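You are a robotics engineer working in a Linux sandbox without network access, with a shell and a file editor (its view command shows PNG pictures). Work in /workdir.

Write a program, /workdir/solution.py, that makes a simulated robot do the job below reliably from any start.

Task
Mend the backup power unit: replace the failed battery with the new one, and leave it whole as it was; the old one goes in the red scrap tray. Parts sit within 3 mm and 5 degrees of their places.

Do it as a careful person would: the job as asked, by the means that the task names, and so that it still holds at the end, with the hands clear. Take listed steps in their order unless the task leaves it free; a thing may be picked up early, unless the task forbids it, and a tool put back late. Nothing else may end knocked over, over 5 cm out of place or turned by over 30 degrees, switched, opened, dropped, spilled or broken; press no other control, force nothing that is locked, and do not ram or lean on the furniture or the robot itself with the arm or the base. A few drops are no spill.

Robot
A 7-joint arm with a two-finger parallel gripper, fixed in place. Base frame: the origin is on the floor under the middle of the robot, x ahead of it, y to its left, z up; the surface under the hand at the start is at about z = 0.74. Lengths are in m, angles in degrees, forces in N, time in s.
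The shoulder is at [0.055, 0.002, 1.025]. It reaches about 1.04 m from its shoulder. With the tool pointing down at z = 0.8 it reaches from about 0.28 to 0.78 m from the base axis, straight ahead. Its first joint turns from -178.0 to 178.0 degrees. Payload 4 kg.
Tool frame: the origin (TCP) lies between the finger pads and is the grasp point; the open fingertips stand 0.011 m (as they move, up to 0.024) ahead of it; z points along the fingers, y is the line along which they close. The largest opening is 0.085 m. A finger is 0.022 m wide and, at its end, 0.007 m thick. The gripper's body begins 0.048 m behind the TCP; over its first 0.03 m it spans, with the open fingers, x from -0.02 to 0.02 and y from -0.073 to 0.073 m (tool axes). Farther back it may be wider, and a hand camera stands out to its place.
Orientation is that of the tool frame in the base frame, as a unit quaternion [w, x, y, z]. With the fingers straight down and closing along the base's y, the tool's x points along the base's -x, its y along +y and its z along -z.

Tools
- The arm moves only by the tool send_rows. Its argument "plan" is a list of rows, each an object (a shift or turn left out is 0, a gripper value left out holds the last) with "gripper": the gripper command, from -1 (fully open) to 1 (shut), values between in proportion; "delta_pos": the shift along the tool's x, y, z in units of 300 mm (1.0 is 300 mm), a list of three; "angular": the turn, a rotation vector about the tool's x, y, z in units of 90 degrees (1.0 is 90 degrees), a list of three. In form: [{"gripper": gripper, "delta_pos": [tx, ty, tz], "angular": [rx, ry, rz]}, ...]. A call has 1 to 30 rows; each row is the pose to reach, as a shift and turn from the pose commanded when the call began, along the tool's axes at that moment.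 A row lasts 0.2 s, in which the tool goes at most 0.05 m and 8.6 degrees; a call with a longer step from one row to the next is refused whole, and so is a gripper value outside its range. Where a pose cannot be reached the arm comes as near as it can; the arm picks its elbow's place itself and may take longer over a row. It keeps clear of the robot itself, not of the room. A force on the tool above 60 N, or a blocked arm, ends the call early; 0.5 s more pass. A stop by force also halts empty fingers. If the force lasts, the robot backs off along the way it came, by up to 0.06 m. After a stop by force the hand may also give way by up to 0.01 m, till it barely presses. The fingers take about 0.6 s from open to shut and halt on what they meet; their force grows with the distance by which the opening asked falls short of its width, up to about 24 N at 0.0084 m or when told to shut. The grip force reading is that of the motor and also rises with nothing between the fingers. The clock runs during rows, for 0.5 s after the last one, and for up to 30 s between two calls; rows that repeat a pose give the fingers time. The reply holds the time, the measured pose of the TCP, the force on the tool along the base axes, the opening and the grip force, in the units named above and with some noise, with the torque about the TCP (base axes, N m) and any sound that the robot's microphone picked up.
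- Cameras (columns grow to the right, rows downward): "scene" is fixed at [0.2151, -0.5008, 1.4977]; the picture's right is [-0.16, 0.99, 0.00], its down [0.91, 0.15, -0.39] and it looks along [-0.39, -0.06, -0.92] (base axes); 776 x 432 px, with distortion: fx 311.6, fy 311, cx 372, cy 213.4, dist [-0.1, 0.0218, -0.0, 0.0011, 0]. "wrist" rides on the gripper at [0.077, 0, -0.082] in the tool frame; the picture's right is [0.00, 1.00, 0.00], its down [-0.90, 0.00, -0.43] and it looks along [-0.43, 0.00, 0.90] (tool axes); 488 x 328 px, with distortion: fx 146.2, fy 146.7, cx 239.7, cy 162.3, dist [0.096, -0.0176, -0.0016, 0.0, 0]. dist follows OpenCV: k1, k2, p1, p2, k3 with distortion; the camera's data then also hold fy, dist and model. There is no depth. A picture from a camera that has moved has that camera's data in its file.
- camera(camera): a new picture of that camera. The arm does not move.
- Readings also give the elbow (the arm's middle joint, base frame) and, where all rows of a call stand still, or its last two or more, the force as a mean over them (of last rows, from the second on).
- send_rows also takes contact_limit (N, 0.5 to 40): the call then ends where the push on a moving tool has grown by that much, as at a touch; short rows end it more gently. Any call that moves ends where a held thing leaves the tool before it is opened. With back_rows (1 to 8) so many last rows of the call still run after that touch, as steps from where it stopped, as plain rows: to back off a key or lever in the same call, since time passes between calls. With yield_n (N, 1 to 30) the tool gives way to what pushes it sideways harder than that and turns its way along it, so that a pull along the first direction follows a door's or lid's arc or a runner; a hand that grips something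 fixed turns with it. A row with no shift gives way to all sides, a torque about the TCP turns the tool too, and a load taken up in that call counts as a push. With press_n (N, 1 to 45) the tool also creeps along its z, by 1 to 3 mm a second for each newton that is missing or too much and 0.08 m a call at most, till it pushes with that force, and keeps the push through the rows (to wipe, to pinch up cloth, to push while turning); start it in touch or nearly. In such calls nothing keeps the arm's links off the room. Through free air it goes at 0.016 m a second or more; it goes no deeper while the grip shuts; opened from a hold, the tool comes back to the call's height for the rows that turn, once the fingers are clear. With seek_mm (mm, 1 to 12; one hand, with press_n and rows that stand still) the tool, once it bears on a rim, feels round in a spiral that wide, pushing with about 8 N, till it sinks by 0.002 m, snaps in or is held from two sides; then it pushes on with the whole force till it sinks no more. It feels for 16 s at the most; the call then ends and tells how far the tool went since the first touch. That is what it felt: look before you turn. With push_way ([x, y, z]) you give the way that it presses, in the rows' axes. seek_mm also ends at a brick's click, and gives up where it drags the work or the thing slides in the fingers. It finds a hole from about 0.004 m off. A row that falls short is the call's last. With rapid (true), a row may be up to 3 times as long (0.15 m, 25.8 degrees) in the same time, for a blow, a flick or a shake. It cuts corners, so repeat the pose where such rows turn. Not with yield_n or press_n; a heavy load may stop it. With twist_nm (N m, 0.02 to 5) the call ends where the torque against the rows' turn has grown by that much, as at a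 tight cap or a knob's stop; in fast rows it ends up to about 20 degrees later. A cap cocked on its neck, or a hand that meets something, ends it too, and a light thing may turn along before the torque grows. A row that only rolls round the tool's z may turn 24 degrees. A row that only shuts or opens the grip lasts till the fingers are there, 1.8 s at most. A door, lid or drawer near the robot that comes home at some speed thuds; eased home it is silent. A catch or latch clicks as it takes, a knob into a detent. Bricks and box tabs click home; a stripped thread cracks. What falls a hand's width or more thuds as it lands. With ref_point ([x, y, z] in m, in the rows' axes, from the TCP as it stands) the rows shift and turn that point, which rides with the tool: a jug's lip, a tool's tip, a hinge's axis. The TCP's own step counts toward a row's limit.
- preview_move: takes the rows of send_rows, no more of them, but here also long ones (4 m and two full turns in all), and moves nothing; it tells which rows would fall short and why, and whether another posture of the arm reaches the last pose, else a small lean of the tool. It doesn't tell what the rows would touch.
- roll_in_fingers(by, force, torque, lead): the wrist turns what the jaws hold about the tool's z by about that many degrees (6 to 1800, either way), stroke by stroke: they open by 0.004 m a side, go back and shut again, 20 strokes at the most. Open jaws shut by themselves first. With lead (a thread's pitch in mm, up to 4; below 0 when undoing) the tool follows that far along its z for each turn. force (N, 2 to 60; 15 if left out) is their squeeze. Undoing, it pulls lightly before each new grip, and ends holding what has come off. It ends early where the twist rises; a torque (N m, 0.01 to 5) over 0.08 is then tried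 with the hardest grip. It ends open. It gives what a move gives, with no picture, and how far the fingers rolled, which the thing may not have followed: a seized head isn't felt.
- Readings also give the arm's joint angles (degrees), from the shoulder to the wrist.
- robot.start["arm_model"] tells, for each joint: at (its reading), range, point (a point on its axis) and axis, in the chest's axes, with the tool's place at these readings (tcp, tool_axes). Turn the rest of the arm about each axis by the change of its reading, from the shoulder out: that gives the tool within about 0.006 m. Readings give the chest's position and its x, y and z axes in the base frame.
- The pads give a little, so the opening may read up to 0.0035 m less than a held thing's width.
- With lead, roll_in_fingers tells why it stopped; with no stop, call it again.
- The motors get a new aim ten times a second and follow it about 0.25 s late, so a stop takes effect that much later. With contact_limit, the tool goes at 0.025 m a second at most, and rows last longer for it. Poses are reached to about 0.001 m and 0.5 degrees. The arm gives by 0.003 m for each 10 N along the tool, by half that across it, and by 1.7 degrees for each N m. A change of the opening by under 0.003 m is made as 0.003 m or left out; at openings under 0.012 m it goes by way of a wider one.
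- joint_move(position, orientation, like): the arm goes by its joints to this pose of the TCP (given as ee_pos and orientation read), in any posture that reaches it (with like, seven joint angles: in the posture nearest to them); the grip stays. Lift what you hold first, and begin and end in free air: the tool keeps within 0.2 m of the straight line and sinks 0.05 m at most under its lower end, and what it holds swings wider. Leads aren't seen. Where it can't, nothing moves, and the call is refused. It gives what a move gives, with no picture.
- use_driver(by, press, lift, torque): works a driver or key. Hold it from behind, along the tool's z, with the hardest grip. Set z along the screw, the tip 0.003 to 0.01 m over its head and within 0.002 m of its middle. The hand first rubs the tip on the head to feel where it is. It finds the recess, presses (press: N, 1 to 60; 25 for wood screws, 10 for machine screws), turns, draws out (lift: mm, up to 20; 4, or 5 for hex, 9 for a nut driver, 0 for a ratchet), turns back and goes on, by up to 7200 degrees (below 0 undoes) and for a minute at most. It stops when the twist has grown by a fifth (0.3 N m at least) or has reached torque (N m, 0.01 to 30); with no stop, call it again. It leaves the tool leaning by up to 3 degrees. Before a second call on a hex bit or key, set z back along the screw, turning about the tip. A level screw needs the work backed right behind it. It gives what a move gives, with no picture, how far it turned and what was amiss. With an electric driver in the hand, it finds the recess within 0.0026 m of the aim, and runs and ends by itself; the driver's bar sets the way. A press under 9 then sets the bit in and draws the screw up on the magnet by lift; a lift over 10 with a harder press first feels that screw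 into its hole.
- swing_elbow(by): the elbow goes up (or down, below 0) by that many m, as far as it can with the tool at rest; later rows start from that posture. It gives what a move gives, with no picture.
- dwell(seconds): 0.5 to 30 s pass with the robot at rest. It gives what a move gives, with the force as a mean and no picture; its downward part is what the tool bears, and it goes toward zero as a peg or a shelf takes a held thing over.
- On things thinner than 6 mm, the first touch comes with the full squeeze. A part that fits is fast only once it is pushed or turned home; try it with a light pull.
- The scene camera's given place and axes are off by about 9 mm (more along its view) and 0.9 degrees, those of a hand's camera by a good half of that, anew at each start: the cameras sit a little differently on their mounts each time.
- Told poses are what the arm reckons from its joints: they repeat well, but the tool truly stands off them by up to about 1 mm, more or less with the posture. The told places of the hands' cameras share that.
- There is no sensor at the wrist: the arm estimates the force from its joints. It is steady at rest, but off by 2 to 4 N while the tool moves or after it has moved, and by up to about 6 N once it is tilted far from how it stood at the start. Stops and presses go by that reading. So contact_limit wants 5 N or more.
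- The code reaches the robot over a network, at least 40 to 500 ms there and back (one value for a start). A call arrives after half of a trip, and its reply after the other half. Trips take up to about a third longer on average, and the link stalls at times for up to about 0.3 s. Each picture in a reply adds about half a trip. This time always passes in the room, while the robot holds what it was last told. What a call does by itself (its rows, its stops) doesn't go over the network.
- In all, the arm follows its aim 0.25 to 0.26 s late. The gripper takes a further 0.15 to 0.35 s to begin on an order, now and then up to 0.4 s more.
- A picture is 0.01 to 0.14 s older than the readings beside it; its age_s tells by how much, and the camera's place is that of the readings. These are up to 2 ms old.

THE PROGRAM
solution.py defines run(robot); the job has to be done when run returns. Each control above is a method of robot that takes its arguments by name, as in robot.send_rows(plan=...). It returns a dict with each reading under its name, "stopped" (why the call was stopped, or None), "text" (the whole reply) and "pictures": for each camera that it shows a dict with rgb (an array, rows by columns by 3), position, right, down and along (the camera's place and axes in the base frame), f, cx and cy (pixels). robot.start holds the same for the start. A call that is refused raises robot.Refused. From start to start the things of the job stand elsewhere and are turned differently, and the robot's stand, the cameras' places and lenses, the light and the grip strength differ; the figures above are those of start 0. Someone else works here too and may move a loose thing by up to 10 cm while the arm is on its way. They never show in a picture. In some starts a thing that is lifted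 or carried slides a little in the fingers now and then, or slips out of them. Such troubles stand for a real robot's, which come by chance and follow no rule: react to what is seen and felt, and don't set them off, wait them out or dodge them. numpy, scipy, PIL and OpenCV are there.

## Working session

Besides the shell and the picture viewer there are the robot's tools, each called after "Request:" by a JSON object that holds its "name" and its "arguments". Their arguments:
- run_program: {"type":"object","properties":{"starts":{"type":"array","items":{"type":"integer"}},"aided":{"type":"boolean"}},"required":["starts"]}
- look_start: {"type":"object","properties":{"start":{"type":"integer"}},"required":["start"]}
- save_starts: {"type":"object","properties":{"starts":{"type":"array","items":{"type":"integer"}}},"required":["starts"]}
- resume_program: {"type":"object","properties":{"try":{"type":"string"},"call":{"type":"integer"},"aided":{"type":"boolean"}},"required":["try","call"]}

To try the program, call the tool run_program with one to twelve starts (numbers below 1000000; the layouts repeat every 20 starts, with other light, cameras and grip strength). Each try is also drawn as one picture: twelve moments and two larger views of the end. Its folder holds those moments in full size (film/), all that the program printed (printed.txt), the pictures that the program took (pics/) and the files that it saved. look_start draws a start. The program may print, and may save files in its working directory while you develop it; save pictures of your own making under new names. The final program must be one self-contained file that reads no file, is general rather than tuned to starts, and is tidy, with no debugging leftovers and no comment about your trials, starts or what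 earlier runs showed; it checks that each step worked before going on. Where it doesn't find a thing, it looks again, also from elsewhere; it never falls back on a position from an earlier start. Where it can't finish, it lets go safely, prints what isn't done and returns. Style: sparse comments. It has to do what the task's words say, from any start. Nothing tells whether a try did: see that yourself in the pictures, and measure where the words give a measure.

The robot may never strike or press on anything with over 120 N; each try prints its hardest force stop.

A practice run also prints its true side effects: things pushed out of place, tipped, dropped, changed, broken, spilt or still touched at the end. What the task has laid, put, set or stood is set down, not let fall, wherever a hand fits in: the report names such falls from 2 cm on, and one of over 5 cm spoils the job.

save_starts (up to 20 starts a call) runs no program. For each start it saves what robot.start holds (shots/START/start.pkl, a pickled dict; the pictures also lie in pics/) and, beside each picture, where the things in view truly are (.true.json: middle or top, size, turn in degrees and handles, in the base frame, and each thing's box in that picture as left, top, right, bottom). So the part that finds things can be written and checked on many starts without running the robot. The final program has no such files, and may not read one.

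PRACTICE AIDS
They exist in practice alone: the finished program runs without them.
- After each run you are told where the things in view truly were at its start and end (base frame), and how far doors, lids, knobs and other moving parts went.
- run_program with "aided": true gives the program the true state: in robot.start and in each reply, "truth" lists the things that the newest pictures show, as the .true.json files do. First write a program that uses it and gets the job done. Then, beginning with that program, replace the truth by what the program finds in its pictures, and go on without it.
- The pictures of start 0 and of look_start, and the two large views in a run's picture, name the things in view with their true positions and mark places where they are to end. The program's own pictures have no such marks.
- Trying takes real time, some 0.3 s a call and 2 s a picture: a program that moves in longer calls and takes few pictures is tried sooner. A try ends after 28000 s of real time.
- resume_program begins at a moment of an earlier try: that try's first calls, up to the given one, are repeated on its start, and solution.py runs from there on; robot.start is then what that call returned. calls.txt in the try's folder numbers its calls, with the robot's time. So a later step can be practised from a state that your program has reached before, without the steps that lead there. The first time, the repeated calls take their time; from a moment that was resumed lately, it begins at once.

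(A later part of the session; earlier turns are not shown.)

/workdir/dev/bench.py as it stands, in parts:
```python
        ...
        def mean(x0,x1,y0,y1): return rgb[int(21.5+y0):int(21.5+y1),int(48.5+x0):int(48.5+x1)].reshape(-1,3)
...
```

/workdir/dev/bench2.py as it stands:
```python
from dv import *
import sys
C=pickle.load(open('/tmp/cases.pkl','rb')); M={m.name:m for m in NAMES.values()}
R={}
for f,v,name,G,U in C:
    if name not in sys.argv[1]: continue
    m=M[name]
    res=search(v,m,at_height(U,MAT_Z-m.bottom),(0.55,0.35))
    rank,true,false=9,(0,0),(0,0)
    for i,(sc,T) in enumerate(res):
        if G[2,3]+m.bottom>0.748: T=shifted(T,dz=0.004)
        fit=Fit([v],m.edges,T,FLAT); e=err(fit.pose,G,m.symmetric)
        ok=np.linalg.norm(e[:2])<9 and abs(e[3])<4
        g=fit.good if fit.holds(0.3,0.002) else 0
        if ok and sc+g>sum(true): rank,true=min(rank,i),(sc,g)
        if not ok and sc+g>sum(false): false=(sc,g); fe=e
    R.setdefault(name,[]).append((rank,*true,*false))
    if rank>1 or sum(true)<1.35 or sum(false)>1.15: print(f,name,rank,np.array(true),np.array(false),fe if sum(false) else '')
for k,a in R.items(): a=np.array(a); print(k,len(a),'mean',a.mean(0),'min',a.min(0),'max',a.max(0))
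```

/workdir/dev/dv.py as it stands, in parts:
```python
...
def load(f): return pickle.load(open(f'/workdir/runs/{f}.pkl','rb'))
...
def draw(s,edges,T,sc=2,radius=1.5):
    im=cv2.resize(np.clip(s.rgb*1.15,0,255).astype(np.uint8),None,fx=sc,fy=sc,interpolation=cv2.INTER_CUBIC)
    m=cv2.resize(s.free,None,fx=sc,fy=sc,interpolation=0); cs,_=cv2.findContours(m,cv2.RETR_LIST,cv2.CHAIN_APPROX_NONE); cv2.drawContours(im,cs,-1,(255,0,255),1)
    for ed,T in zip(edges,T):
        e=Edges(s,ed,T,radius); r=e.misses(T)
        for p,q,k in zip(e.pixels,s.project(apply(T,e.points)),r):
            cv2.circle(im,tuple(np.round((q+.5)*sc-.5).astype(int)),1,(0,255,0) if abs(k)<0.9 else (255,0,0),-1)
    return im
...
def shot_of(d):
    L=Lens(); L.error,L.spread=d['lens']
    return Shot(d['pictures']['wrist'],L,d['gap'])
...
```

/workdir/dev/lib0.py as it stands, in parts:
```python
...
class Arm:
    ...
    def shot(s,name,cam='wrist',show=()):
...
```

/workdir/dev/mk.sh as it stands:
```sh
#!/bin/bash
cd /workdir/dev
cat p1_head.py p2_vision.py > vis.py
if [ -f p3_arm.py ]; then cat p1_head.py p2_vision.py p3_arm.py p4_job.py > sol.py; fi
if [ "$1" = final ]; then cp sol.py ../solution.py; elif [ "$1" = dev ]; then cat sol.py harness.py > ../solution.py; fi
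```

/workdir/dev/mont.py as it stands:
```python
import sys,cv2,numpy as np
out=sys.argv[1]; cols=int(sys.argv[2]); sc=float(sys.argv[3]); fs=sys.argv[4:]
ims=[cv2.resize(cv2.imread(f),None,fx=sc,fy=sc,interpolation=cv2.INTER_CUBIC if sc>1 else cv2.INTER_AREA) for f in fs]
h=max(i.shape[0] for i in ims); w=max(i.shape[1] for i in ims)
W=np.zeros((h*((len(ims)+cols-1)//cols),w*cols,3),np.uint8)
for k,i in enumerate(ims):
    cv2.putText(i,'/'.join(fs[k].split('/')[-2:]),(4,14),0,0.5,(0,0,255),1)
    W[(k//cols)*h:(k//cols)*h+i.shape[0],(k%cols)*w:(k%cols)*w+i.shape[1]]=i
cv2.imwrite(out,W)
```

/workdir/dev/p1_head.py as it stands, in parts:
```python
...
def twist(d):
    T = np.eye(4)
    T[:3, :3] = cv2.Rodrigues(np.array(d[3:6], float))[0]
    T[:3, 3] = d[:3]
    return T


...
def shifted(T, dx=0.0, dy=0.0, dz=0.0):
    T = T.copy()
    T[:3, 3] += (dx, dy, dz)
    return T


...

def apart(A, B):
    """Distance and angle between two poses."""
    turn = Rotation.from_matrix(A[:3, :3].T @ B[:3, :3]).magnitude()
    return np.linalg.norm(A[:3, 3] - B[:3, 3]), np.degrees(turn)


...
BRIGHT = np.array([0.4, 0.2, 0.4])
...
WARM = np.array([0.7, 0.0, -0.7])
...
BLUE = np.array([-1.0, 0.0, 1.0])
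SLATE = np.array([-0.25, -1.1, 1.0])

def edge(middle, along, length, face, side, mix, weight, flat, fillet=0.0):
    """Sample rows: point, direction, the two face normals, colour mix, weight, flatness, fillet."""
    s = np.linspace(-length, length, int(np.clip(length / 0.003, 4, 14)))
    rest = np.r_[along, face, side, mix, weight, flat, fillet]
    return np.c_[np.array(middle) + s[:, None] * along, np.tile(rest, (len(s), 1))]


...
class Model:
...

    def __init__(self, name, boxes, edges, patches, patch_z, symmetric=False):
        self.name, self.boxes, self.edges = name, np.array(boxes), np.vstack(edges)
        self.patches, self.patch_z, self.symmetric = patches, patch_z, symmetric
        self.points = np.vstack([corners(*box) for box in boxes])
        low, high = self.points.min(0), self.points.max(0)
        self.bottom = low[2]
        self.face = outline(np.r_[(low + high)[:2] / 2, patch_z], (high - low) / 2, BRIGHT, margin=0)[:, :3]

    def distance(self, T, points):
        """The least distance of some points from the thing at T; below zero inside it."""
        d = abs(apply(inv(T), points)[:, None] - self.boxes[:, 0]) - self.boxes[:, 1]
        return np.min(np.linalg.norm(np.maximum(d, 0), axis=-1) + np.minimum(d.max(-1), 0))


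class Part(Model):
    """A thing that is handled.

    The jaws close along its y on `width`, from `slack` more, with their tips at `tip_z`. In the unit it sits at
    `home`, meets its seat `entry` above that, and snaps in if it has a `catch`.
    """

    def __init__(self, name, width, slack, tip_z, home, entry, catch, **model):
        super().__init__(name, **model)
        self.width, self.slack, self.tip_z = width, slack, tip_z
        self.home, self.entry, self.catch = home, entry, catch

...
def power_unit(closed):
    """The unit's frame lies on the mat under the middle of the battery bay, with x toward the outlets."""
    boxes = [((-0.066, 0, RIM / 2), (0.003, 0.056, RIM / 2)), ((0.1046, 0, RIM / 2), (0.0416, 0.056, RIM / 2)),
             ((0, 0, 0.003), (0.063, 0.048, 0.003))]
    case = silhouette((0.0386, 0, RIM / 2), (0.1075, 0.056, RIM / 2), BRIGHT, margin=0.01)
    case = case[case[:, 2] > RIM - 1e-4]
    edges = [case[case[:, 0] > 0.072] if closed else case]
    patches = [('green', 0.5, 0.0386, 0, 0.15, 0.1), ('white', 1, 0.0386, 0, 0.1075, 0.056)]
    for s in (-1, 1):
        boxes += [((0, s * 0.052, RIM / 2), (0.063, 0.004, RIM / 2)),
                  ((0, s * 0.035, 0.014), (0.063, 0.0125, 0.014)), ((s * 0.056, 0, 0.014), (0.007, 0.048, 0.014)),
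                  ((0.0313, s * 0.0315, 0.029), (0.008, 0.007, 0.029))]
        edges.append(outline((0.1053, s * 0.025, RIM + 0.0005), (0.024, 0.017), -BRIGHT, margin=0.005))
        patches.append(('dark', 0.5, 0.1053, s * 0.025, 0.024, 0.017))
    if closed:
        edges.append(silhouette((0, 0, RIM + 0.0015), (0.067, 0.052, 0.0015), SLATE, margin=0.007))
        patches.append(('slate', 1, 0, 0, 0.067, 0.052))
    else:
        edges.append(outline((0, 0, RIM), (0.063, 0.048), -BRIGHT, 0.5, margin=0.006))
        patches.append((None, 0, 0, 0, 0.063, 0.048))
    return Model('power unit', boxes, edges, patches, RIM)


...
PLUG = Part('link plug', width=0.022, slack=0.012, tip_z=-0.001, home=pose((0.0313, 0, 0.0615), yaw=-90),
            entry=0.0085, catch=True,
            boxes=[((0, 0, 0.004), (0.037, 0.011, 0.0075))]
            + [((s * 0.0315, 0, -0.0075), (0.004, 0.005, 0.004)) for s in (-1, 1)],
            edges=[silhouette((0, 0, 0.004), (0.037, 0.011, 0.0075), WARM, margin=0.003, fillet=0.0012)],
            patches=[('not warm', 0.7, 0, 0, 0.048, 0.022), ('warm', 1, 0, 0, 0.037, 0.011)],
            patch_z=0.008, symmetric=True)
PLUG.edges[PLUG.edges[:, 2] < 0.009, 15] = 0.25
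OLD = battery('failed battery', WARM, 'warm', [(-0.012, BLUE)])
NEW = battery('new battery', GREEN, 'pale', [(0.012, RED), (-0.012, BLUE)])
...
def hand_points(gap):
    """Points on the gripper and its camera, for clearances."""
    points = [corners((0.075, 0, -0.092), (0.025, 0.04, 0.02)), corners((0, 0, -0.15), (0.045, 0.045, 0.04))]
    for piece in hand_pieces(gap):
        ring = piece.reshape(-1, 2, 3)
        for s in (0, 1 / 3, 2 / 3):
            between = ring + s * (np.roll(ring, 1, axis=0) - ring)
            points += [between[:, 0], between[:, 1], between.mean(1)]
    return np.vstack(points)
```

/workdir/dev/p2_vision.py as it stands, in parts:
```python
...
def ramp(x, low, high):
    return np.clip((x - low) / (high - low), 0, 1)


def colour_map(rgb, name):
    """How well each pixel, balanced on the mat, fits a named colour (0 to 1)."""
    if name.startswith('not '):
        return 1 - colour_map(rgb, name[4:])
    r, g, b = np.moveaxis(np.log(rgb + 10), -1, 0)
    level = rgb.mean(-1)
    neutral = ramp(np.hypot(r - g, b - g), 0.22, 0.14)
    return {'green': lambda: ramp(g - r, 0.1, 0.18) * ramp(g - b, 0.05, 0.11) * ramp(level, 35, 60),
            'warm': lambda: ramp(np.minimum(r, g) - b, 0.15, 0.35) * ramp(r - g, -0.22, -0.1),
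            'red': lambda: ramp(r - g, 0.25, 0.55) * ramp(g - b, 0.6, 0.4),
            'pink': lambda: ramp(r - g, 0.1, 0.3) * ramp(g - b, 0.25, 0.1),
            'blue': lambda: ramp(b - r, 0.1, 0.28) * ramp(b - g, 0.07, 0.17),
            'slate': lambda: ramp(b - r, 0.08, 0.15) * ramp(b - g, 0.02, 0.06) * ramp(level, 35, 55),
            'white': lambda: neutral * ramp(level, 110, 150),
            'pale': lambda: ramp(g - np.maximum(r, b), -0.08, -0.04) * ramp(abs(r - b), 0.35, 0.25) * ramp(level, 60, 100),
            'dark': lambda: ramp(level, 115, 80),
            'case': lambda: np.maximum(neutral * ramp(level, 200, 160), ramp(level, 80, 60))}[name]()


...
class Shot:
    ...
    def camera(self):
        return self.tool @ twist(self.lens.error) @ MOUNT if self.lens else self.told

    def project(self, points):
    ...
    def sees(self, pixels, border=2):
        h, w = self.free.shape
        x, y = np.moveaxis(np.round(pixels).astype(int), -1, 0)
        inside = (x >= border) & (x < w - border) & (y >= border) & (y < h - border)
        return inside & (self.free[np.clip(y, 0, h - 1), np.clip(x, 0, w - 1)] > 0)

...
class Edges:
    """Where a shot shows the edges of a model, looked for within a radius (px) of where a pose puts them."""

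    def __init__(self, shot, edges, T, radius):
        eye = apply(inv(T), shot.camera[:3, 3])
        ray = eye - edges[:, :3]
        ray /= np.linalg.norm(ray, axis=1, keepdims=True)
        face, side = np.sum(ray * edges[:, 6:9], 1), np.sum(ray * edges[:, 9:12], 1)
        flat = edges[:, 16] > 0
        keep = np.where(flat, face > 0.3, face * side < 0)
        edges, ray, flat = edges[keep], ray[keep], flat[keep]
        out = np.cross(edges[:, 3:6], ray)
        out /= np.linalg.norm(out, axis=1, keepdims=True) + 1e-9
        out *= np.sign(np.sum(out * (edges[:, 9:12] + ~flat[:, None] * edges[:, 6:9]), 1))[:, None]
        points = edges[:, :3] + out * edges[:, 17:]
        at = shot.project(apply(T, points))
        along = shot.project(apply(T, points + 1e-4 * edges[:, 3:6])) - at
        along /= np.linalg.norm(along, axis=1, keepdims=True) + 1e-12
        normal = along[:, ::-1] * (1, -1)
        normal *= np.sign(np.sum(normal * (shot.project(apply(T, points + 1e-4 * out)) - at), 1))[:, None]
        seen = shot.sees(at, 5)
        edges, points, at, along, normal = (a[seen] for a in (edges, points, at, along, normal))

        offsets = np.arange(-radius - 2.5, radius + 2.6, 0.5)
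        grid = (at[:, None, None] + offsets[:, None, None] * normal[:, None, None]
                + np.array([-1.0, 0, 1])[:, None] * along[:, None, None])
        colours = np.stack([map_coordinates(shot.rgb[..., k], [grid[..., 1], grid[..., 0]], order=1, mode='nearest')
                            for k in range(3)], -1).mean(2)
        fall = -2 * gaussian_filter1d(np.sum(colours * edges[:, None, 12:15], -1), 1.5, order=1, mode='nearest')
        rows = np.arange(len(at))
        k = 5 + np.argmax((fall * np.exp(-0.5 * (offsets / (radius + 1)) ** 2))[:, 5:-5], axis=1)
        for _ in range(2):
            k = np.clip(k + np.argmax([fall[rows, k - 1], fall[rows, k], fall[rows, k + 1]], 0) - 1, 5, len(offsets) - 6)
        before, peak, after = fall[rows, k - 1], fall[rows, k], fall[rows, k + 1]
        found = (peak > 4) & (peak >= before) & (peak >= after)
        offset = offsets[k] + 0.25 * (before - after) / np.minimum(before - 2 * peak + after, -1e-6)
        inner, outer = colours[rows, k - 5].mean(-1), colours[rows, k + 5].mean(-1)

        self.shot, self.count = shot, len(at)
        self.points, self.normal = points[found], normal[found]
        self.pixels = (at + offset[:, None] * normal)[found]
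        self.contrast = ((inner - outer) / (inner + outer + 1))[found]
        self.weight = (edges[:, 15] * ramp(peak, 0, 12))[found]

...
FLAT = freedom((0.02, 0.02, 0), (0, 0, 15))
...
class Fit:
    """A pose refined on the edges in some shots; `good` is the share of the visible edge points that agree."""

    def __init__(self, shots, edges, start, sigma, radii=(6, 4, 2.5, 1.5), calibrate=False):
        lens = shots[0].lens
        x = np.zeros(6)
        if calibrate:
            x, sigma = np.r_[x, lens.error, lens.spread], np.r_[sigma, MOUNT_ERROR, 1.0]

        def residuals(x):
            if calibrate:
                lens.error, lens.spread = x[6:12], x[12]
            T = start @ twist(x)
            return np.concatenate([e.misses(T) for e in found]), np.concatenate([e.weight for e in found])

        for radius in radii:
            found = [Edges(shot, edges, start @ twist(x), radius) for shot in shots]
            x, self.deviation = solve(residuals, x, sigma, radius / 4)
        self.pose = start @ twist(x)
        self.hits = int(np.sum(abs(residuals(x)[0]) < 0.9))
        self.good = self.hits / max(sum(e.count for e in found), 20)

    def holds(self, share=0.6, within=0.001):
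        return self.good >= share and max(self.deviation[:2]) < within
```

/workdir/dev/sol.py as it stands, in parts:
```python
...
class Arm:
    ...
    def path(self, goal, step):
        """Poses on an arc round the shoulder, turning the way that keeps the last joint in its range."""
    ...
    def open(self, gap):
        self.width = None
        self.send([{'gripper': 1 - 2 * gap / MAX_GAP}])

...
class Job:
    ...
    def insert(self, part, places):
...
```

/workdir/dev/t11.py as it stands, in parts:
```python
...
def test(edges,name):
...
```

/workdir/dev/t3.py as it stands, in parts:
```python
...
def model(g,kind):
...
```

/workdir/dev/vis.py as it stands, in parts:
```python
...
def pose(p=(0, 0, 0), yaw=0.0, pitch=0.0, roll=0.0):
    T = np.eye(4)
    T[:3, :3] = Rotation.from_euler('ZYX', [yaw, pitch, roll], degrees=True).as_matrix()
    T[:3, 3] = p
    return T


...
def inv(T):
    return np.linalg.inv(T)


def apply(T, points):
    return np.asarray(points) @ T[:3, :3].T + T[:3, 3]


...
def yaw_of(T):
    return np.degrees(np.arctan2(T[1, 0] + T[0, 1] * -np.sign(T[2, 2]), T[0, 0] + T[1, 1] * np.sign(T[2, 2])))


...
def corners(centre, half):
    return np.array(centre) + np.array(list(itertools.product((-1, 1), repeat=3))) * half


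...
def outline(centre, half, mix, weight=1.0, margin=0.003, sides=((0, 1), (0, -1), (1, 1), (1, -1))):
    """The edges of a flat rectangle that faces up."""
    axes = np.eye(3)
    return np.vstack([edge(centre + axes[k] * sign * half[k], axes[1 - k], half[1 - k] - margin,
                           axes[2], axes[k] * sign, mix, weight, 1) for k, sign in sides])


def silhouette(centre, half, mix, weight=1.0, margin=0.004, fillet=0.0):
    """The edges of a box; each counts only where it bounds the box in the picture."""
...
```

```bash
cd /workdir/dev; sed -i '/^test(COVER.edges/,$d' t11.py; cat >> t11.py <<'E'
for mix in ((-0.25,-1.0,1.15),(-0.35,-1.0,1.15)):
    test(outline((0,0,-0.005),(0.067,0.052),np.array(mix),margin=0.007),'outline %s'%(mix,))
for mix in ((-0.25,-1.0,1.2),):
    test(silhouette((0, 0, -0.0065), (0.067, 0.052, 0.0015),np.array(mix),margin=0.007),'sil %s'%(mix,))
E
python3 t11.py
```

```text
outline (-0.25, -1.0, 1.15)
  held      58 mean [0.37 0.06 0.21 0.01 0.97] sd [0.73 0.39 0.38 0.18 0.07] maxabs [1.67 0.85 0.99 0.5 ] min good 0.73
  mat high  30 mean [ 0.23  0.18  0.   -0.11  0.99] sd [0.8  0.55 0.   0.2  0.02] maxabs [2.   1.46 0.   0.45] min good 0.91
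  mat low   14 mean [ 0.49  0.09  0.   -0.16  0.85] sd [0.87 0.47 0.   0.22 0.1 ] maxabs [2.5  1.14 0.   0.54] min good 0.65
  mat off   116 mean [ 0.16  0.18  0.   -0.03  0.67] sd [1.02 2.15 0.   0.53 0.15] maxabs [ 4.47 15.53  0.    4.7 ] min good 0.33
  unit high 30 mean [ 0.24  0.1  -0.   -0.03  0.97] sd [0.61 0.78 0.   0.08 0.06] maxabs [1.75 3.34 0.   0.21] min good 0.74
  unit low  16 mean [0.23 0.06 0.   0.03 0.94] sd [0.46 0.76 0.   0.04 0.06] maxabs [1.05 2.48 0.   0.13] min good 0.77
outline (-0.35, -1.0, 1.15)
  held      58 mean [ 0.47  0.06  0.27 -0.    0.97] sd [0.73 0.41 0.41 0.18 0.07] maxabs [1.84 0.84 1.36 0.52] min good 0.73
  mat high  30 mean [ 0.46  0.25  0.   -0.17  0.96] sd [0.79 0.56 0.   0.2  0.04] maxabs [2.13 1.61 0.   0.54] min good 0.82
  mat low   14 mean [ 0.65  0.13  0.   -0.16  0.78] sd [0.86 0.47 0.   0.21 0.12] maxabs [2.66 1.19 0.   0.57] min good 0.60
  mat off   116 mean [0.53 0.35 0.   0.02 0.6 ] sd [1.73 2.29 0.   0.85 0.15] maxabs [ 8.48 15.2   0.    5.04] min good 0.18
  unit high 30 mean [ 0.31 -0.02 -0.   -0.04  0.98] sd [0.6  0.49 0.   0.07 0.04] maxabs [1.78 1.31 0.   0.2 ] min good 0.86
  unit low  16 mean [ 0.29 -0.09  0.    0.03  0.95] sd [0.47 0.43 0.   0.03 0.05] maxabs [1.11 1.04 0.   0.09] min good 0.87
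sil (-0.25, -1.0, 1.2)
  held      58 mean [0.03 0.05 0.11 0.02 0.96] sd [0.75 0.39 0.36 0.18 0.07] maxabs [1.85 0.86 0.81 0.53] min good 0.76
  mat high  30 mean [-0.02  0.17  0.   -0.08  0.99] sd [0.8  0.53 0.   0.2  0.02] maxabs [1.84 1.44 0.   0.44] min good 0.93
  mat low   14 mean [ 0.09  0.07  0.   -0.13  0.91] sd [0.94 0.47 0.   0.19 0.08] maxabs [2.2  1.13 0.   0.48] min good 0.75
  mat off   116 mean [ 0.17  0.26  0.   -0.07  0.81] sd [1.08 1.84 0.   0.27 0.16] maxabs [3.55 9.38 0.   1.  ] min good 0.33
  unit high 30 mean [-0.02  0.21 -0.   -0.01  0.97] sd [0.64 0.96 0.   0.09 0.07] maxabs [1.53 3.35 0.   0.21] min good 0.71
  unit low  16 mean [-0.13  0.05 -0.    0.05  0.95] sd [0.43 0.76 0.   0.05 0.06] maxabs [0.75 2.52 0.   0.2 ] min good 0.77
```

```bash
cd /workdir/dev; cat > /tmp/v5.py <<'E'
import sys; sys.path.insert(0,'/workdir/dev')
from dv import *
seen=set()
for f in sorted(glob.glob('/workdir/runs/01[12]_*/s00[3-7].pkl')):
    d=pickle.load(open(f,'rb')); r=f.split('/')[3]
    t=[t for t in d['truth'] if 'leaflet' in t['name']]
    if not t or r in seen or 'power unit' not in d['at']: continue
    seen.add(r); t=t[0]; U=d['at']['power unit']
    T=inv(U)@pose(t['centre'],t['yaw']); c=apply(T,corners((0,0,0),np.array(t['size'])/2))
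    print(r,t['size'],t['tilt'],T[:3,3]*1000,round(yaw_of(T)),'vmax %.3f'%c[:,1].max(),'robot',apply(inv(U),(0.06,0,0.746))[:2]*1000)
print(sorted({t['name'] for f in glob.glob('/workdir/runs/01[12]_*/s003.pkl') for t in pickle.load(open(f,'rb'))['truth']}))
E
python3 /tmp/v5.py; python3 mont.py /tmp/a.png 2 0.8 $(ls ../runs/012_start9/film/* | sed -n '3p;6p;9p;12p')
```

```text
011_start0 [0.42, 0.193, 0.265] 0 [  83.33 -313.27  127.  ] 173 vmax -0.193 robot [-44.87 533.96]
011_start12 [0.42, 0.193, 0.265] 0 [  94.99 -294.54  127.  ] 169 vmax -0.160 robot [-115.63  485.28]
011_start14 [0.42, 0.193, 0.265] 0 [  55.29 -299.85  127.  ] -177 vmax -0.191 robot [-147.56  590.45]
011_start2 [0.42, 0.193, 0.265] 0 [ 104.27 -256.39  127.  ] 176 vmax -0.145 robot [-49.51 483.32]
011_start4 [0.42, 0.193, 0.265] 0 [  19.88 -271.13  127.  ] 168 vmax -0.132 robot [-187.38  646.19]
011_start8 [0.42, 0.193, 0.265] 0 [   1.15 -261.77  127.  ] 179 vmax -0.160 robot [-80.88 650.55]
012_start10 [0.42, 0.193, 0.265] 0 [ 120.38 -245.31  127.  ] -179 vmax -0.146 robot [  0.24 594.35]
012_start11 [0.42, 0.193, 0.265] 0 [ -40.49 -251.55  127.  ] 176 vmax -0.142 robot [-101.62  498.56]
012_start13 [0.42, 0.193, 0.265] 0 [ -34.55 -256.02  127.  ] 176 vmax -0.147 robot [-12.45 547.45]
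012_start15 [0.42, 0.193, 0.265] 0 [ 138.34 -302.04  127.  ] 174 vmax -0.183 robot [-57.47 552.23]
012_start16 [0.42, 0.193, 0.265] 0 [ 131.44 -287.48  127.  ] 174 vmax -0.170 robot [-152.87  589.79]
012_start17 [0.42, 0.193, 0.265] 0 [  65.54 -311.52  127.  ] 173 vmax -0.191 robot [-91.51 632.81]
012_start18 [0.42, 0.193, 0.265] 0 [ 117.44 -306.85  127.  ] 168 vmax -0.170 robot [-186.35  527.07]
012_start19 [0.42, 0.193, 0.265] 0 [  18.39 -283.31  127.  ] -173 vmax -0.161 robot [  3.31 594.43]
012_start23 [0.42, 0.193, 0.265] 0 [ 119.94 -314.4   127.  ] -169 vmax -0.180 robot [-55.9  442.75]
012_start5 [0.42, 0.193, 0.265] 0 [ 130.19 -285.4   127.  ] 172 vmax -0.161 robot [-57.55 496.57]
012_start7 [0.42, 0.193, 0.265] 0 [ 113.81 -299.22  127.  ] 178 vmax -0.194 robot [-56.29 493.88]
012_start9 [0.42, 0.193, 0.265] 0 [   5.38 -277.75  127.  ] 175 vmax -0.162 robot [-68.45 489.25]
['backup power leaflet', 'backup power unit', 'battery cover', 'green job board', 'new battery', 'red scrap tray']
```

View /tmp/a.png

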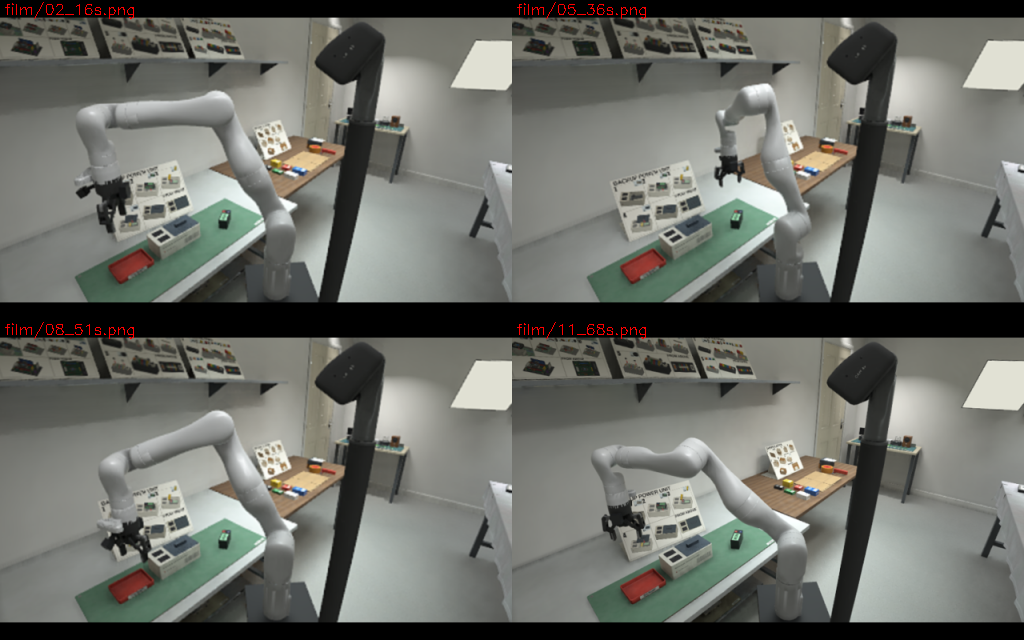

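```bash
cd /workdir/runs; grep -h "track" 01[12]_*/log.txt | awk '{n=$2" "$3; if ($3=="True"||$3=="False") {n=$2; ok=$3; g=$5} else {ok=$4; g=$6}; split(g,a,"/"); k=n" "ok; c[k]++; if (!(k in m)||a[1]<m[k]) m[k]=a[1]; if (!(k in h)||a[2]+0<h[k]) h[k]=a[2]+0} END{for(k in c) print k,c[k],"min good",m[k],"min hits",h[k]}' | sort; echo; grep -h -A3 "== press_home" 01[12]_*/log.txt | grep -c snap; grep -h -c "seek" 01[12]_*/log.txt | tr '\n' ' '; echo; grep -h "grip good" 01[12]_*/log.txt | awk '{split($3,a,"/"); if (a[1]<0.7) print}' | cut -c1-170 | head -20
```

```text
cover True 74 min good 0.74 min hits 29
failed battery True 48 min good 0.90 min hits 32
link plug False 6 min good 0.00 min hits 0
link plug True 130 min good 0.63 min hits 19
new battery False 5 min good 0.07 min hits 4
new battery True 50 min good 0.90 min hits 40
power unit True 217 min good 0.60 min hits 27
scrap tray True 16 min good 0.87 min hits 18

39
0 0 0 0 0 0 0 0 0 0 0 0 0 0 0 0 0 0 
     grip good 0.60/12 dev 0.32 [-0.26  0.33 23.49] [   0.27   -0.31 -179.88] (-128.8 -5.2 109.9 y-89.8 t0.1) err(-1.0 1.1 0.9 y-0.1 T1)
     grip good 0.65/13 dev 0.33 [ 0.09  0.85 23.08] [  0.1   -0.13 179.7 ] (30.7 0.1 109.0 y-90.2 t0.0) err(-0.9 1.1 -0.0 y0.2 T0)
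     grip good 0.60/12 dev 0.86 [ 0.73  0.8  21.9 ] [  0.25   0.33 179.67] (31.6 -0.2 74.8 y-90.1 t0.4) err(-1.2 1.0 1.8 y0.6 T0)
     grip good 0.60/12 dev 0.31 [ 0.01  0.32 23.7 ] [  -0.17    0.11 -179.96] (31.3 0.6 109.5 y-89.8 t0.1) err(-1.0 1.6 0.5 y-0.2 T0)
     grip good 0.60/12 dev 0.79 [ 0.83  0.29 22.44] [  -0.18    0.86 -179.95] (31.2 -0.7 75.6 y-89.8 t0.7) err(-0.2 0.6 2.6 y-0.2 T0) !!!
     grip good 0.65/13 dev 0.32 [ 0.26 -0.03 23.04] [  -0.16    0.   -179.75] (-128.9 4.1 109.3 y-90.2 t0.0) err(-1.1 -0.5 0.3 y-0.3 T0)
     grip good 0.65/13 dev 0.32 [ 0.28  0.1  23.46] [ -0.15  -0.17 179.95] (31.5 0.4 74.2 y-90.1 t0.1) err(-1.1 -0.9 0.2 y-0.2 T0)
     grip good 0.60/12 dev 0.93 [ 5.32  0.01 22.41] [   0.13    0.39 -179.97] (31.4 -4.6 109.6 y-90.2 t0.3) err(-0.4 -0.7 0.6 y-0.3 T0)
     grip good 0.60/12 dev 0.82 [ 0.56  0.64 22.51] [  -0.22    0.38 -179.91] (151.2 124.7 110.2 y-89.7 t0.5) err(0.6 -0.9 1.2 y0.5 T0)
     grip good 0.60/12 dev 0.35 [ 0.48  0.63 22.5 ] [  -0.23    0.37 -179.91] (150.8 125.9 12.5 y-90.1 t0.1) err(0.5 -0.4 0.5 y0.2 T0)
     grip good 0.62/18 dev 2.46 [ 0.6   0.52 32.35] [   0.01   -0.42 -179.85] (254.3 -1.0 118.9 y0.1 t0.5) err(1.6 -0.2 -0.1 y0.3 T0)
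     grip good 0.64/23 dev 1.52 [ 0.55 -0.32 33.49] [   0.09   -0.81 -179.66] (1.3 0.0 117.9 y-0.3 t0.8) err(0.1 0.5 -0.1 y-0.3 T1)
     grip good 0.65/13 dev 0.27 [-1.18 -0.01 23.48] [ -0.1    0.09 179.69] (33.0 0.1 108.8 y-89.8 t0.1) err(-0.2 0.4 -0.2 y0.2 T1)
     grip good 0.65/13 dev 0.50 [-0.55 -0.16 22.32] [  0.21   0.76 179.61] (32.9 -1.5 75.2 y-90.1 t0.8) err(-0.2 -0.5 1.2 y-0.1 T1)
     grip good 0.60/12 dev 0.35 [-0.59  0.08 22.66] [   0.45   -0.19 -179.94] (131.2 124.6 11.9 y-89.9 t0.1) err(-0.5 -0.8 0.9 y-0.4 T0)
     grip good 0.60/12 dev 0.28 [-0.03  0.57 23.09] [   0.18   -0.06 -179.93] (30.1 0.0 108.5 y-90.2 t0.2) err(-0.5 -1.5 0.5 y0.2 T0)
     grip good 0.60/12 dev 0.31 [ 0.03  0.44 23.04] [   0.37   -0.08 -179.93] (31.4 -0.5 73.7 y-90.0 t0.2) err(-0.4 -1.8 0.7 y0.5 T0)
     grip good 0.59/30 dev 1.72 [ 1.19  0.33 34.39] [   0.4    -0.21 -179.98] (0.7 -0.4 116.9 y-0.5 t0.5) err(1.1 0.0 0.9 y0.2 T1)
```

```bash
cd /workdir/dev; python3 - <<'E'
def sub(s,a,b,n=1):
    assert s.count(a)>=1,(a,s.count(a))
    return s.replace(a,b) if n==0 else s.replace(a,b,n)
s=open('p1_head.py').read()
s=sub(s,"PLUG.edges[PLUG.edges[:, 2] < 0.009, 15] = 0.25\n","")
s=sub(s,'''def apart(A, B):''','''def roll_of(T):
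    return np.degrees(np.arctan2(T[2, 1], T[2, 2]))


def level(T):
    return pose(T[:3, 3], np.degrees(np.arctan2(T[1, 0], T[0, 0])))


def apart(A, B):''')
s=sub(s,'''    def __init__(self, name, boxes, edges, patches, patch_z, symmetric=False):
        self.name, self.boxes, self.edges = name, np.array(boxes), np.vstack(edges)
        self.patches, self.patch_z, self.symmetric = patches, patch_z, symmetric
''','''    def __init__(self, name, boxes, edges, patches, patch_z, symmetric=False, topples=False):
        self.name, self.boxes, self.edges = name, np.array(boxes), np.vstack(edges)
        self.patches, self.patch_z, self.symmetric, self.topples = patches, patch_z, symmetric, topples
''')
s=sub(s,'''        return np.min(np.linalg.norm(np.maximum(d, 0), axis=-1) + np.minimum(d.max(-1), 0))
''','''        return np.min(np.linalg.norm(np.maximum(d, 0), axis=-1) + np.minimum(d.max(-1), 0))

    def crossed(self, eye, points, reach=np.inf):
        """Which rays from an eye through some points meet the thing within `reach` times their length; in its frame."""
        rays = (points - eye)[:, None] + 1e-12
        a, b = ((self.boxes[:, 0] + s * self.boxes[:, 1] - eye) / rays for s in (-1, 1))
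        return np.any(np.minimum(a, b).max(-1) < np.minimum(np.maximum(a, b).min(-1), reach), axis=1)

    def lowest(self, T):
        return apply(T, self.points)[:, 2].min()

    def resting(self, T, z):
        return shifted(T, dz=z - self.lowest(T))
''')
s=sub(s,"SLATE = np.array([-0.25, -1.1, 1.0])","SLATE = np.array([-0.25, -1.0, 1.2])")
s=sub(s,"0.0015), SLATE, margin=0.007))\n        patches.append","0.0015), SLATE - 0.3 * BRIGHT, margin=0.007))\n        patches.append")
s=sub(s,'''            edges=[silhouette((0, 0, 0.004), (0.037, 0.011, 0.0075), WARM, margin=0.003, fillet=0.0012)],''','''            edges=[silhouette((0, 0, 0.004), (0.037, 0.011, 0.0075), WARM, margin=0.003, fillet=0.0012)]
            + [silhouette((s * 0.0315, 0, -0.0075), (0.004, 0.005, 0.004), WARM, 0.4, 0.002, 0.0005) for s in (-1, 1)],''')
s=sub(s,"patch_z=0.008, symmetric=True)","patch_z=0.008, symmetric=True, topples=True)")
s=sub(s,"int(np.clip(length / 0.003, 4, 14))","int(np.clip(length / 0.0006, 2, 4) + np.clip(length / 0.003 - 4, 0, 10))")
s=sub(s,'''    """Points on the gripper and its camera, for clearances."""
    points = [corners((0.075, 0, -0.092), (0.025, 0.04, 0.02)), corners((0, 0, -0.15), (0.045, 0.045, 0.04))]''',
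'''    """Points on the gripper, its camera and the wrist, for clearances."""
    points = [corners((0.075, 0, -0.092), (0.025, 0.04, 0.02))]
    points += [corners((0, 0, -back), (0.045, 0.045, 0.02)) for back in (0.13, 0.21, 0.29, 0.35)]''')
open('p1_head.py','w').write(s)

s=open('p2_vision.py').read()
s=sub(s,'''    def __init__(self, shot, edges, T, radius):
        eye = apply(inv(T), shot.camera[:3, 3])
''','''    def __init__(self, shot, model, T, radius):
        edges, eye = model.edges, apply(inv(T), shot.camera[:3, 3])
''')
s=sub(s,'''        edges, ray, flat = edges[keep], ray[keep], flat[keep]
''','''        facing_up = np.where(face > 0, edges[:, 6:9] @ T[2, :3], edges[:, 9:12] @ T[2, :3]) > 0.5
        edges, ray, flat, facing_up = edges[keep], ray[keep], flat[keep], facing_up[keep]
        edges[~facing_up, 15] *= 0.3  # side faces lie in shade
''')
s=sub(s,"        seen = shot.sees(at, 5)\n","        seen = shot.sees(at, 5) & (flat | ~model.crossed(eye, points + 0.0015 * out))\n")
s=sub(s,'''    """A pose refined on the edges in some shots; `good` is the share of the visible edge points that agree."""

    def __init__(self, shots, edges, start, sigma, radii=(6, 4, 2.5, 1.5), calibrate=False):
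        lens = shots[0].lens
        x = np.zeros(6)
''','''    """A pose refined on the edges in some shots; `good` is the share of the visible edge points that agree.

    It is free by `sigma` along and about level axes, or those of `axes`.
    """

    def __init__(self, shots, model, start, sigma, radii=(8, 5, 3, 2, 1.5), axes=None, calibrate=False):
        lens, frame = shots[0].lens, level(start)
        if axes is not None:
            frame[:3, :3] = axes[:3, :3]
        rest, x = inv(frame) @ start, np.zeros(6)
''')
s=sub(s,"            T = start @ twist(x)\n","            T = frame @ twist(x) @ rest\n")
s=sub(s,"Edges(shot, edges, start @ twist(x), radius)","Edges(shot, model, frame @ twist(x) @ rest, radius)")
s=sub(s,"self.pose = start @ twist(x)","self.pose = frame @ twist(x) @ rest")
s=sub(s,"    level = rgb.mean(-1)\n","    light = rgb.mean(-1)\n"); s=sub(s,"ramp(level,","ramp(light,",0)
open('p2_vision.py','w').write(s)
E
./mk.sh; sed -i 's/Fit(\[v\],m.edges/Fit([v],m/' bench2.py; sed -i 's/e=Edges(s,ed,T,radius)/e=Edges(s,ed,T,radius)/' dv.py
cat > t12.py <<'E'
from dv import *
R={}
for f in sorted(glob.glob('/workdir/runs/01[12]_*/s*.pkl')):
    d=pickle.load(open(f,'rb'))
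    t=[t for t in d['truth'] or [] if 'plug' in t['name']]
    if not t or d['held'] or 'cover' in d['seated'] or 'link plug' not in d['at']: continue
    s=shot_of(d); T=d['at']['link plug']
    if t[0]['tilt']>45: T=pose(t[0]['centre'],yaw_of(load('011_start2/s035')['at']['link plug']))
    else: T=pose(t[0]['centre'],t[0]['yaw']+90)
    r=np.linalg.norm(s.tool[:2,3]-T[:2,3])
    if s.sees(s.project(apply(T,PLUG.face))).mean()<0.8 or r>0.15 or (T[2,3]>0.78 and r>0.02): continue
    key=('lying' if t[0]['tilt']>45 else 'unit' if T[2,3]>0.78 else 'mat')+(' off' if r>0.02 else ' low' if s.tool[2,3]-T[2,3]<0.035 else ' high')
    z=PLUG.lowest(T)
    fits=[Fit([s],PLUG,PLUG.resting(T@pose((0.002,0.001,0),roll=roll),z),FLAT) for roll in (0,90,-90,180)]
    R.setdefault(key,[]).append([f.good for f in fits]+[f.hits for f in fits]+[fits[0].good-max(f.good for f in fits[1:])])
for k in sorted(R):
    a=np.array(R[k]); print('%-10s'%k,len(a),'mean',a.mean(0),'\n     min',a.min(0),'\n     max',a.max(0))
E
python3 t12.py
```

```text
lying high 8 mean [ 0.63  0.36  0.83  0.58 26.38 20.88 48.88 24.62 -0.2 ] 
     min [ 0.62  0.34  0.81  0.51 26.   20.   48.   22.   -0.21] 
     max [ 0.64  0.4   0.83  0.6  27.   23.   49.   26.   -0.19]
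lying low  7 mean [ 0.68  0.42  0.81  0.48 28.57 24.   46.14 22.29 -0.13] 
     min [ 0.67  0.4   0.75  0.48 28.   23.   43.   22.   -0.2 ] 
     max [ 0.69  0.45  0.89  0.5  29.   26.   51.   23.   -0.06]
lying off  1 mean [ 0.44  0.33  0.68  0.55 20.   18.   39.   24.   -0.24] 
     min [ 0.44  0.33  0.68  0.55 20.   18.   39.   24.   -0.24] 
     max [ 0.44  0.33  0.68  0.55 20.   18.   39.   24.   -0.24]
mat high   36 mean [ 0.83  0.59  0.6   0.82 34.81 34.61 35.19 34.31  0.01] 
     min [ 0.67  0.49  0.52  0.43 28.   29.   30.   18.   -0.07] 
     max [ 1.    0.68  0.67  1.   42.   40.   40.   40.    0.38]
mat low    16 mean [ 0.92  0.61  0.6   0.47 38.88 34.94 34.19 21.56  0.3 ] 
     min [ 0.84  0.55  0.51  0.39 36.   32.   29.   18.    0.17] 
     max [ 0.98  0.69  0.68  0.57 41.   40.   39.   26.    0.36]
mat off    20 mean [ 0.71  0.41  0.49  0.52 28.8  21.95 25.8  25.25  0.1 ] 
     min [ 0.35  0.29  0.36  0.29 15.   16.   14.   13.   -0.19] 
     max [ 1.    0.68  0.67  0.91 44.   30.   40.   42.    0.49]
unit high  53 mean [ 0.8   0.54  0.53  0.65 34.08 31.25 30.68 28.58  0.15] 
     min [ 0.69  0.38  0.36  0.43 29.   22.   21.   19.   -0.1 ] 
     max [ 0.98  0.57  0.59  0.8  41.   33.   34.   35.    0.41]
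unit low   27 mean [ 0.83  0.54  0.55  0.42 34.96 31.19 31.67 19.44  0.27] 
     min [ 0.74  0.51  0.46  0.3  30.   28.   26.   14.    0.2 ] 
     max [ 0.88  0.58  0.61  0.59 38.   33.   35.   27.    0.34]
```

```bash
cd /workdir/dev; python3 - <<'E'
def sub(s,a,b,n=1):
    assert s.count(a)>=1,(a,s.count(a))
    return s.replace(a,b) if n==0 else s.replace(a,b,n)
s=open('p1_head.py').read()
s=sub(s,"WARM, 0.4, 0.002, 0.0005)","WARM, margin=0.002, fillet=0.0005)")
open('p1_head.py','w').write(s)
s=open('p2_vision.py').read()
s=sub(s,"        self.shot, self.count = shot, len(at)\n","        self.shot, self.count, self.worth = shot, edges[:, 15].sum(), edges[found, 15]\n")
s=sub(s,"self.hits = int(np.sum(abs(residuals(x)[0]) < 0.9))","self.hits = np.concatenate([e.worth for e in found]) @ (abs(residuals(x)[0]) < 0.9)")
s=sub(s,"max(sum(e.count for e in found), 20)","max(sum(e.count for e in found), 15)")
open('p2_vision.py','w').write(s)
E
./mk.sh; python3 t12.py
```

```text
lying high 8 mean [ 0.68  0.47  0.93  0.58 20.9  16.93 39.2  19.2  -0.25] 
     min [ 0.66  0.46  0.93  0.54 20.4  16.8  39.2  17.8  -0.27] 
     max [ 0.69  0.49  0.93  0.61 21.4  17.8  39.2  20.4  -0.23]
lying low  7 mean [ 0.68  0.39  0.82  0.47 20.87 15.   33.37 17.79 -0.14] 
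     min [ 0.66  0.36  0.75  0.45 20.3  14.6  30.5  17.1  -0.19] 
     max [ 0.69  0.44  0.85  0.48 21.3  15.6  34.8  18.1  -0.05]
lying off  1 mean [ 0.66  0.33  0.83  0.67 15.8  10.8  25.3  17.2  -0.17] 
     min [ 0.66  0.33  0.83  0.67 15.8  10.8  25.3  17.2  -0.17] 
     max [ 0.66  0.33  0.83  0.67 15.8  10.8  25.3  17.2  -0.17]
mat high   36 mean [ 0.93  0.64  0.62  0.8  28.5  25.28 25.35 26.9   0.11] 
     min [ 0.73  0.55  0.51  0.55 22.4  23.3  21.5  18.6   0.  ] 
     max [ 1.    0.7   0.7   1.   30.8  26.7  26.7  31.6   0.33]
mat low    16 mean [ 0.96  0.64  0.61  0.44 29.79 25.01 25.04 16.51  0.31] 
     min [ 0.93  0.58  0.57  0.34 29.   23.6  23.3  12.7   0.21] 
     max [ 0.99  0.73  0.65  0.51 30.2  26.4  26.4  19.    0.36]
mat off    20 mean [ 0.84  0.52  0.63  0.6  20.27 17.3  19.85 18.55  0.14] 
     min [ 0.57  0.38  0.43  0.39 15.   11.4  14.7  11.6  -0.18] 
     max [ 1.    0.73  0.83  0.87 24.7  22.3  25.6  30.1   0.43]
unit high  53 mean [ 0.91  0.61  0.57  0.7  28.23 23.75 24.02 24.5   0.2 ] 
     min [ 0.66  0.41  0.47  0.51 20.6  17.3  19.5  18.    0.08] 
     max [ 0.99  0.69  0.69  0.83 30.5  24.9  24.9  28.4   0.4 ]
unit low   27 mean [ 0.93  0.62  0.59  0.46 28.43 23.8  24.28 16.95  0.29] 
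     min [ 0.89  0.57  0.56  0.32 25.8  20.3  22.8  11.9   0.23] 
     max [ 0.95  0.68  0.68  0.56 29.6  24.6  25.2  19.9   0.36]
```

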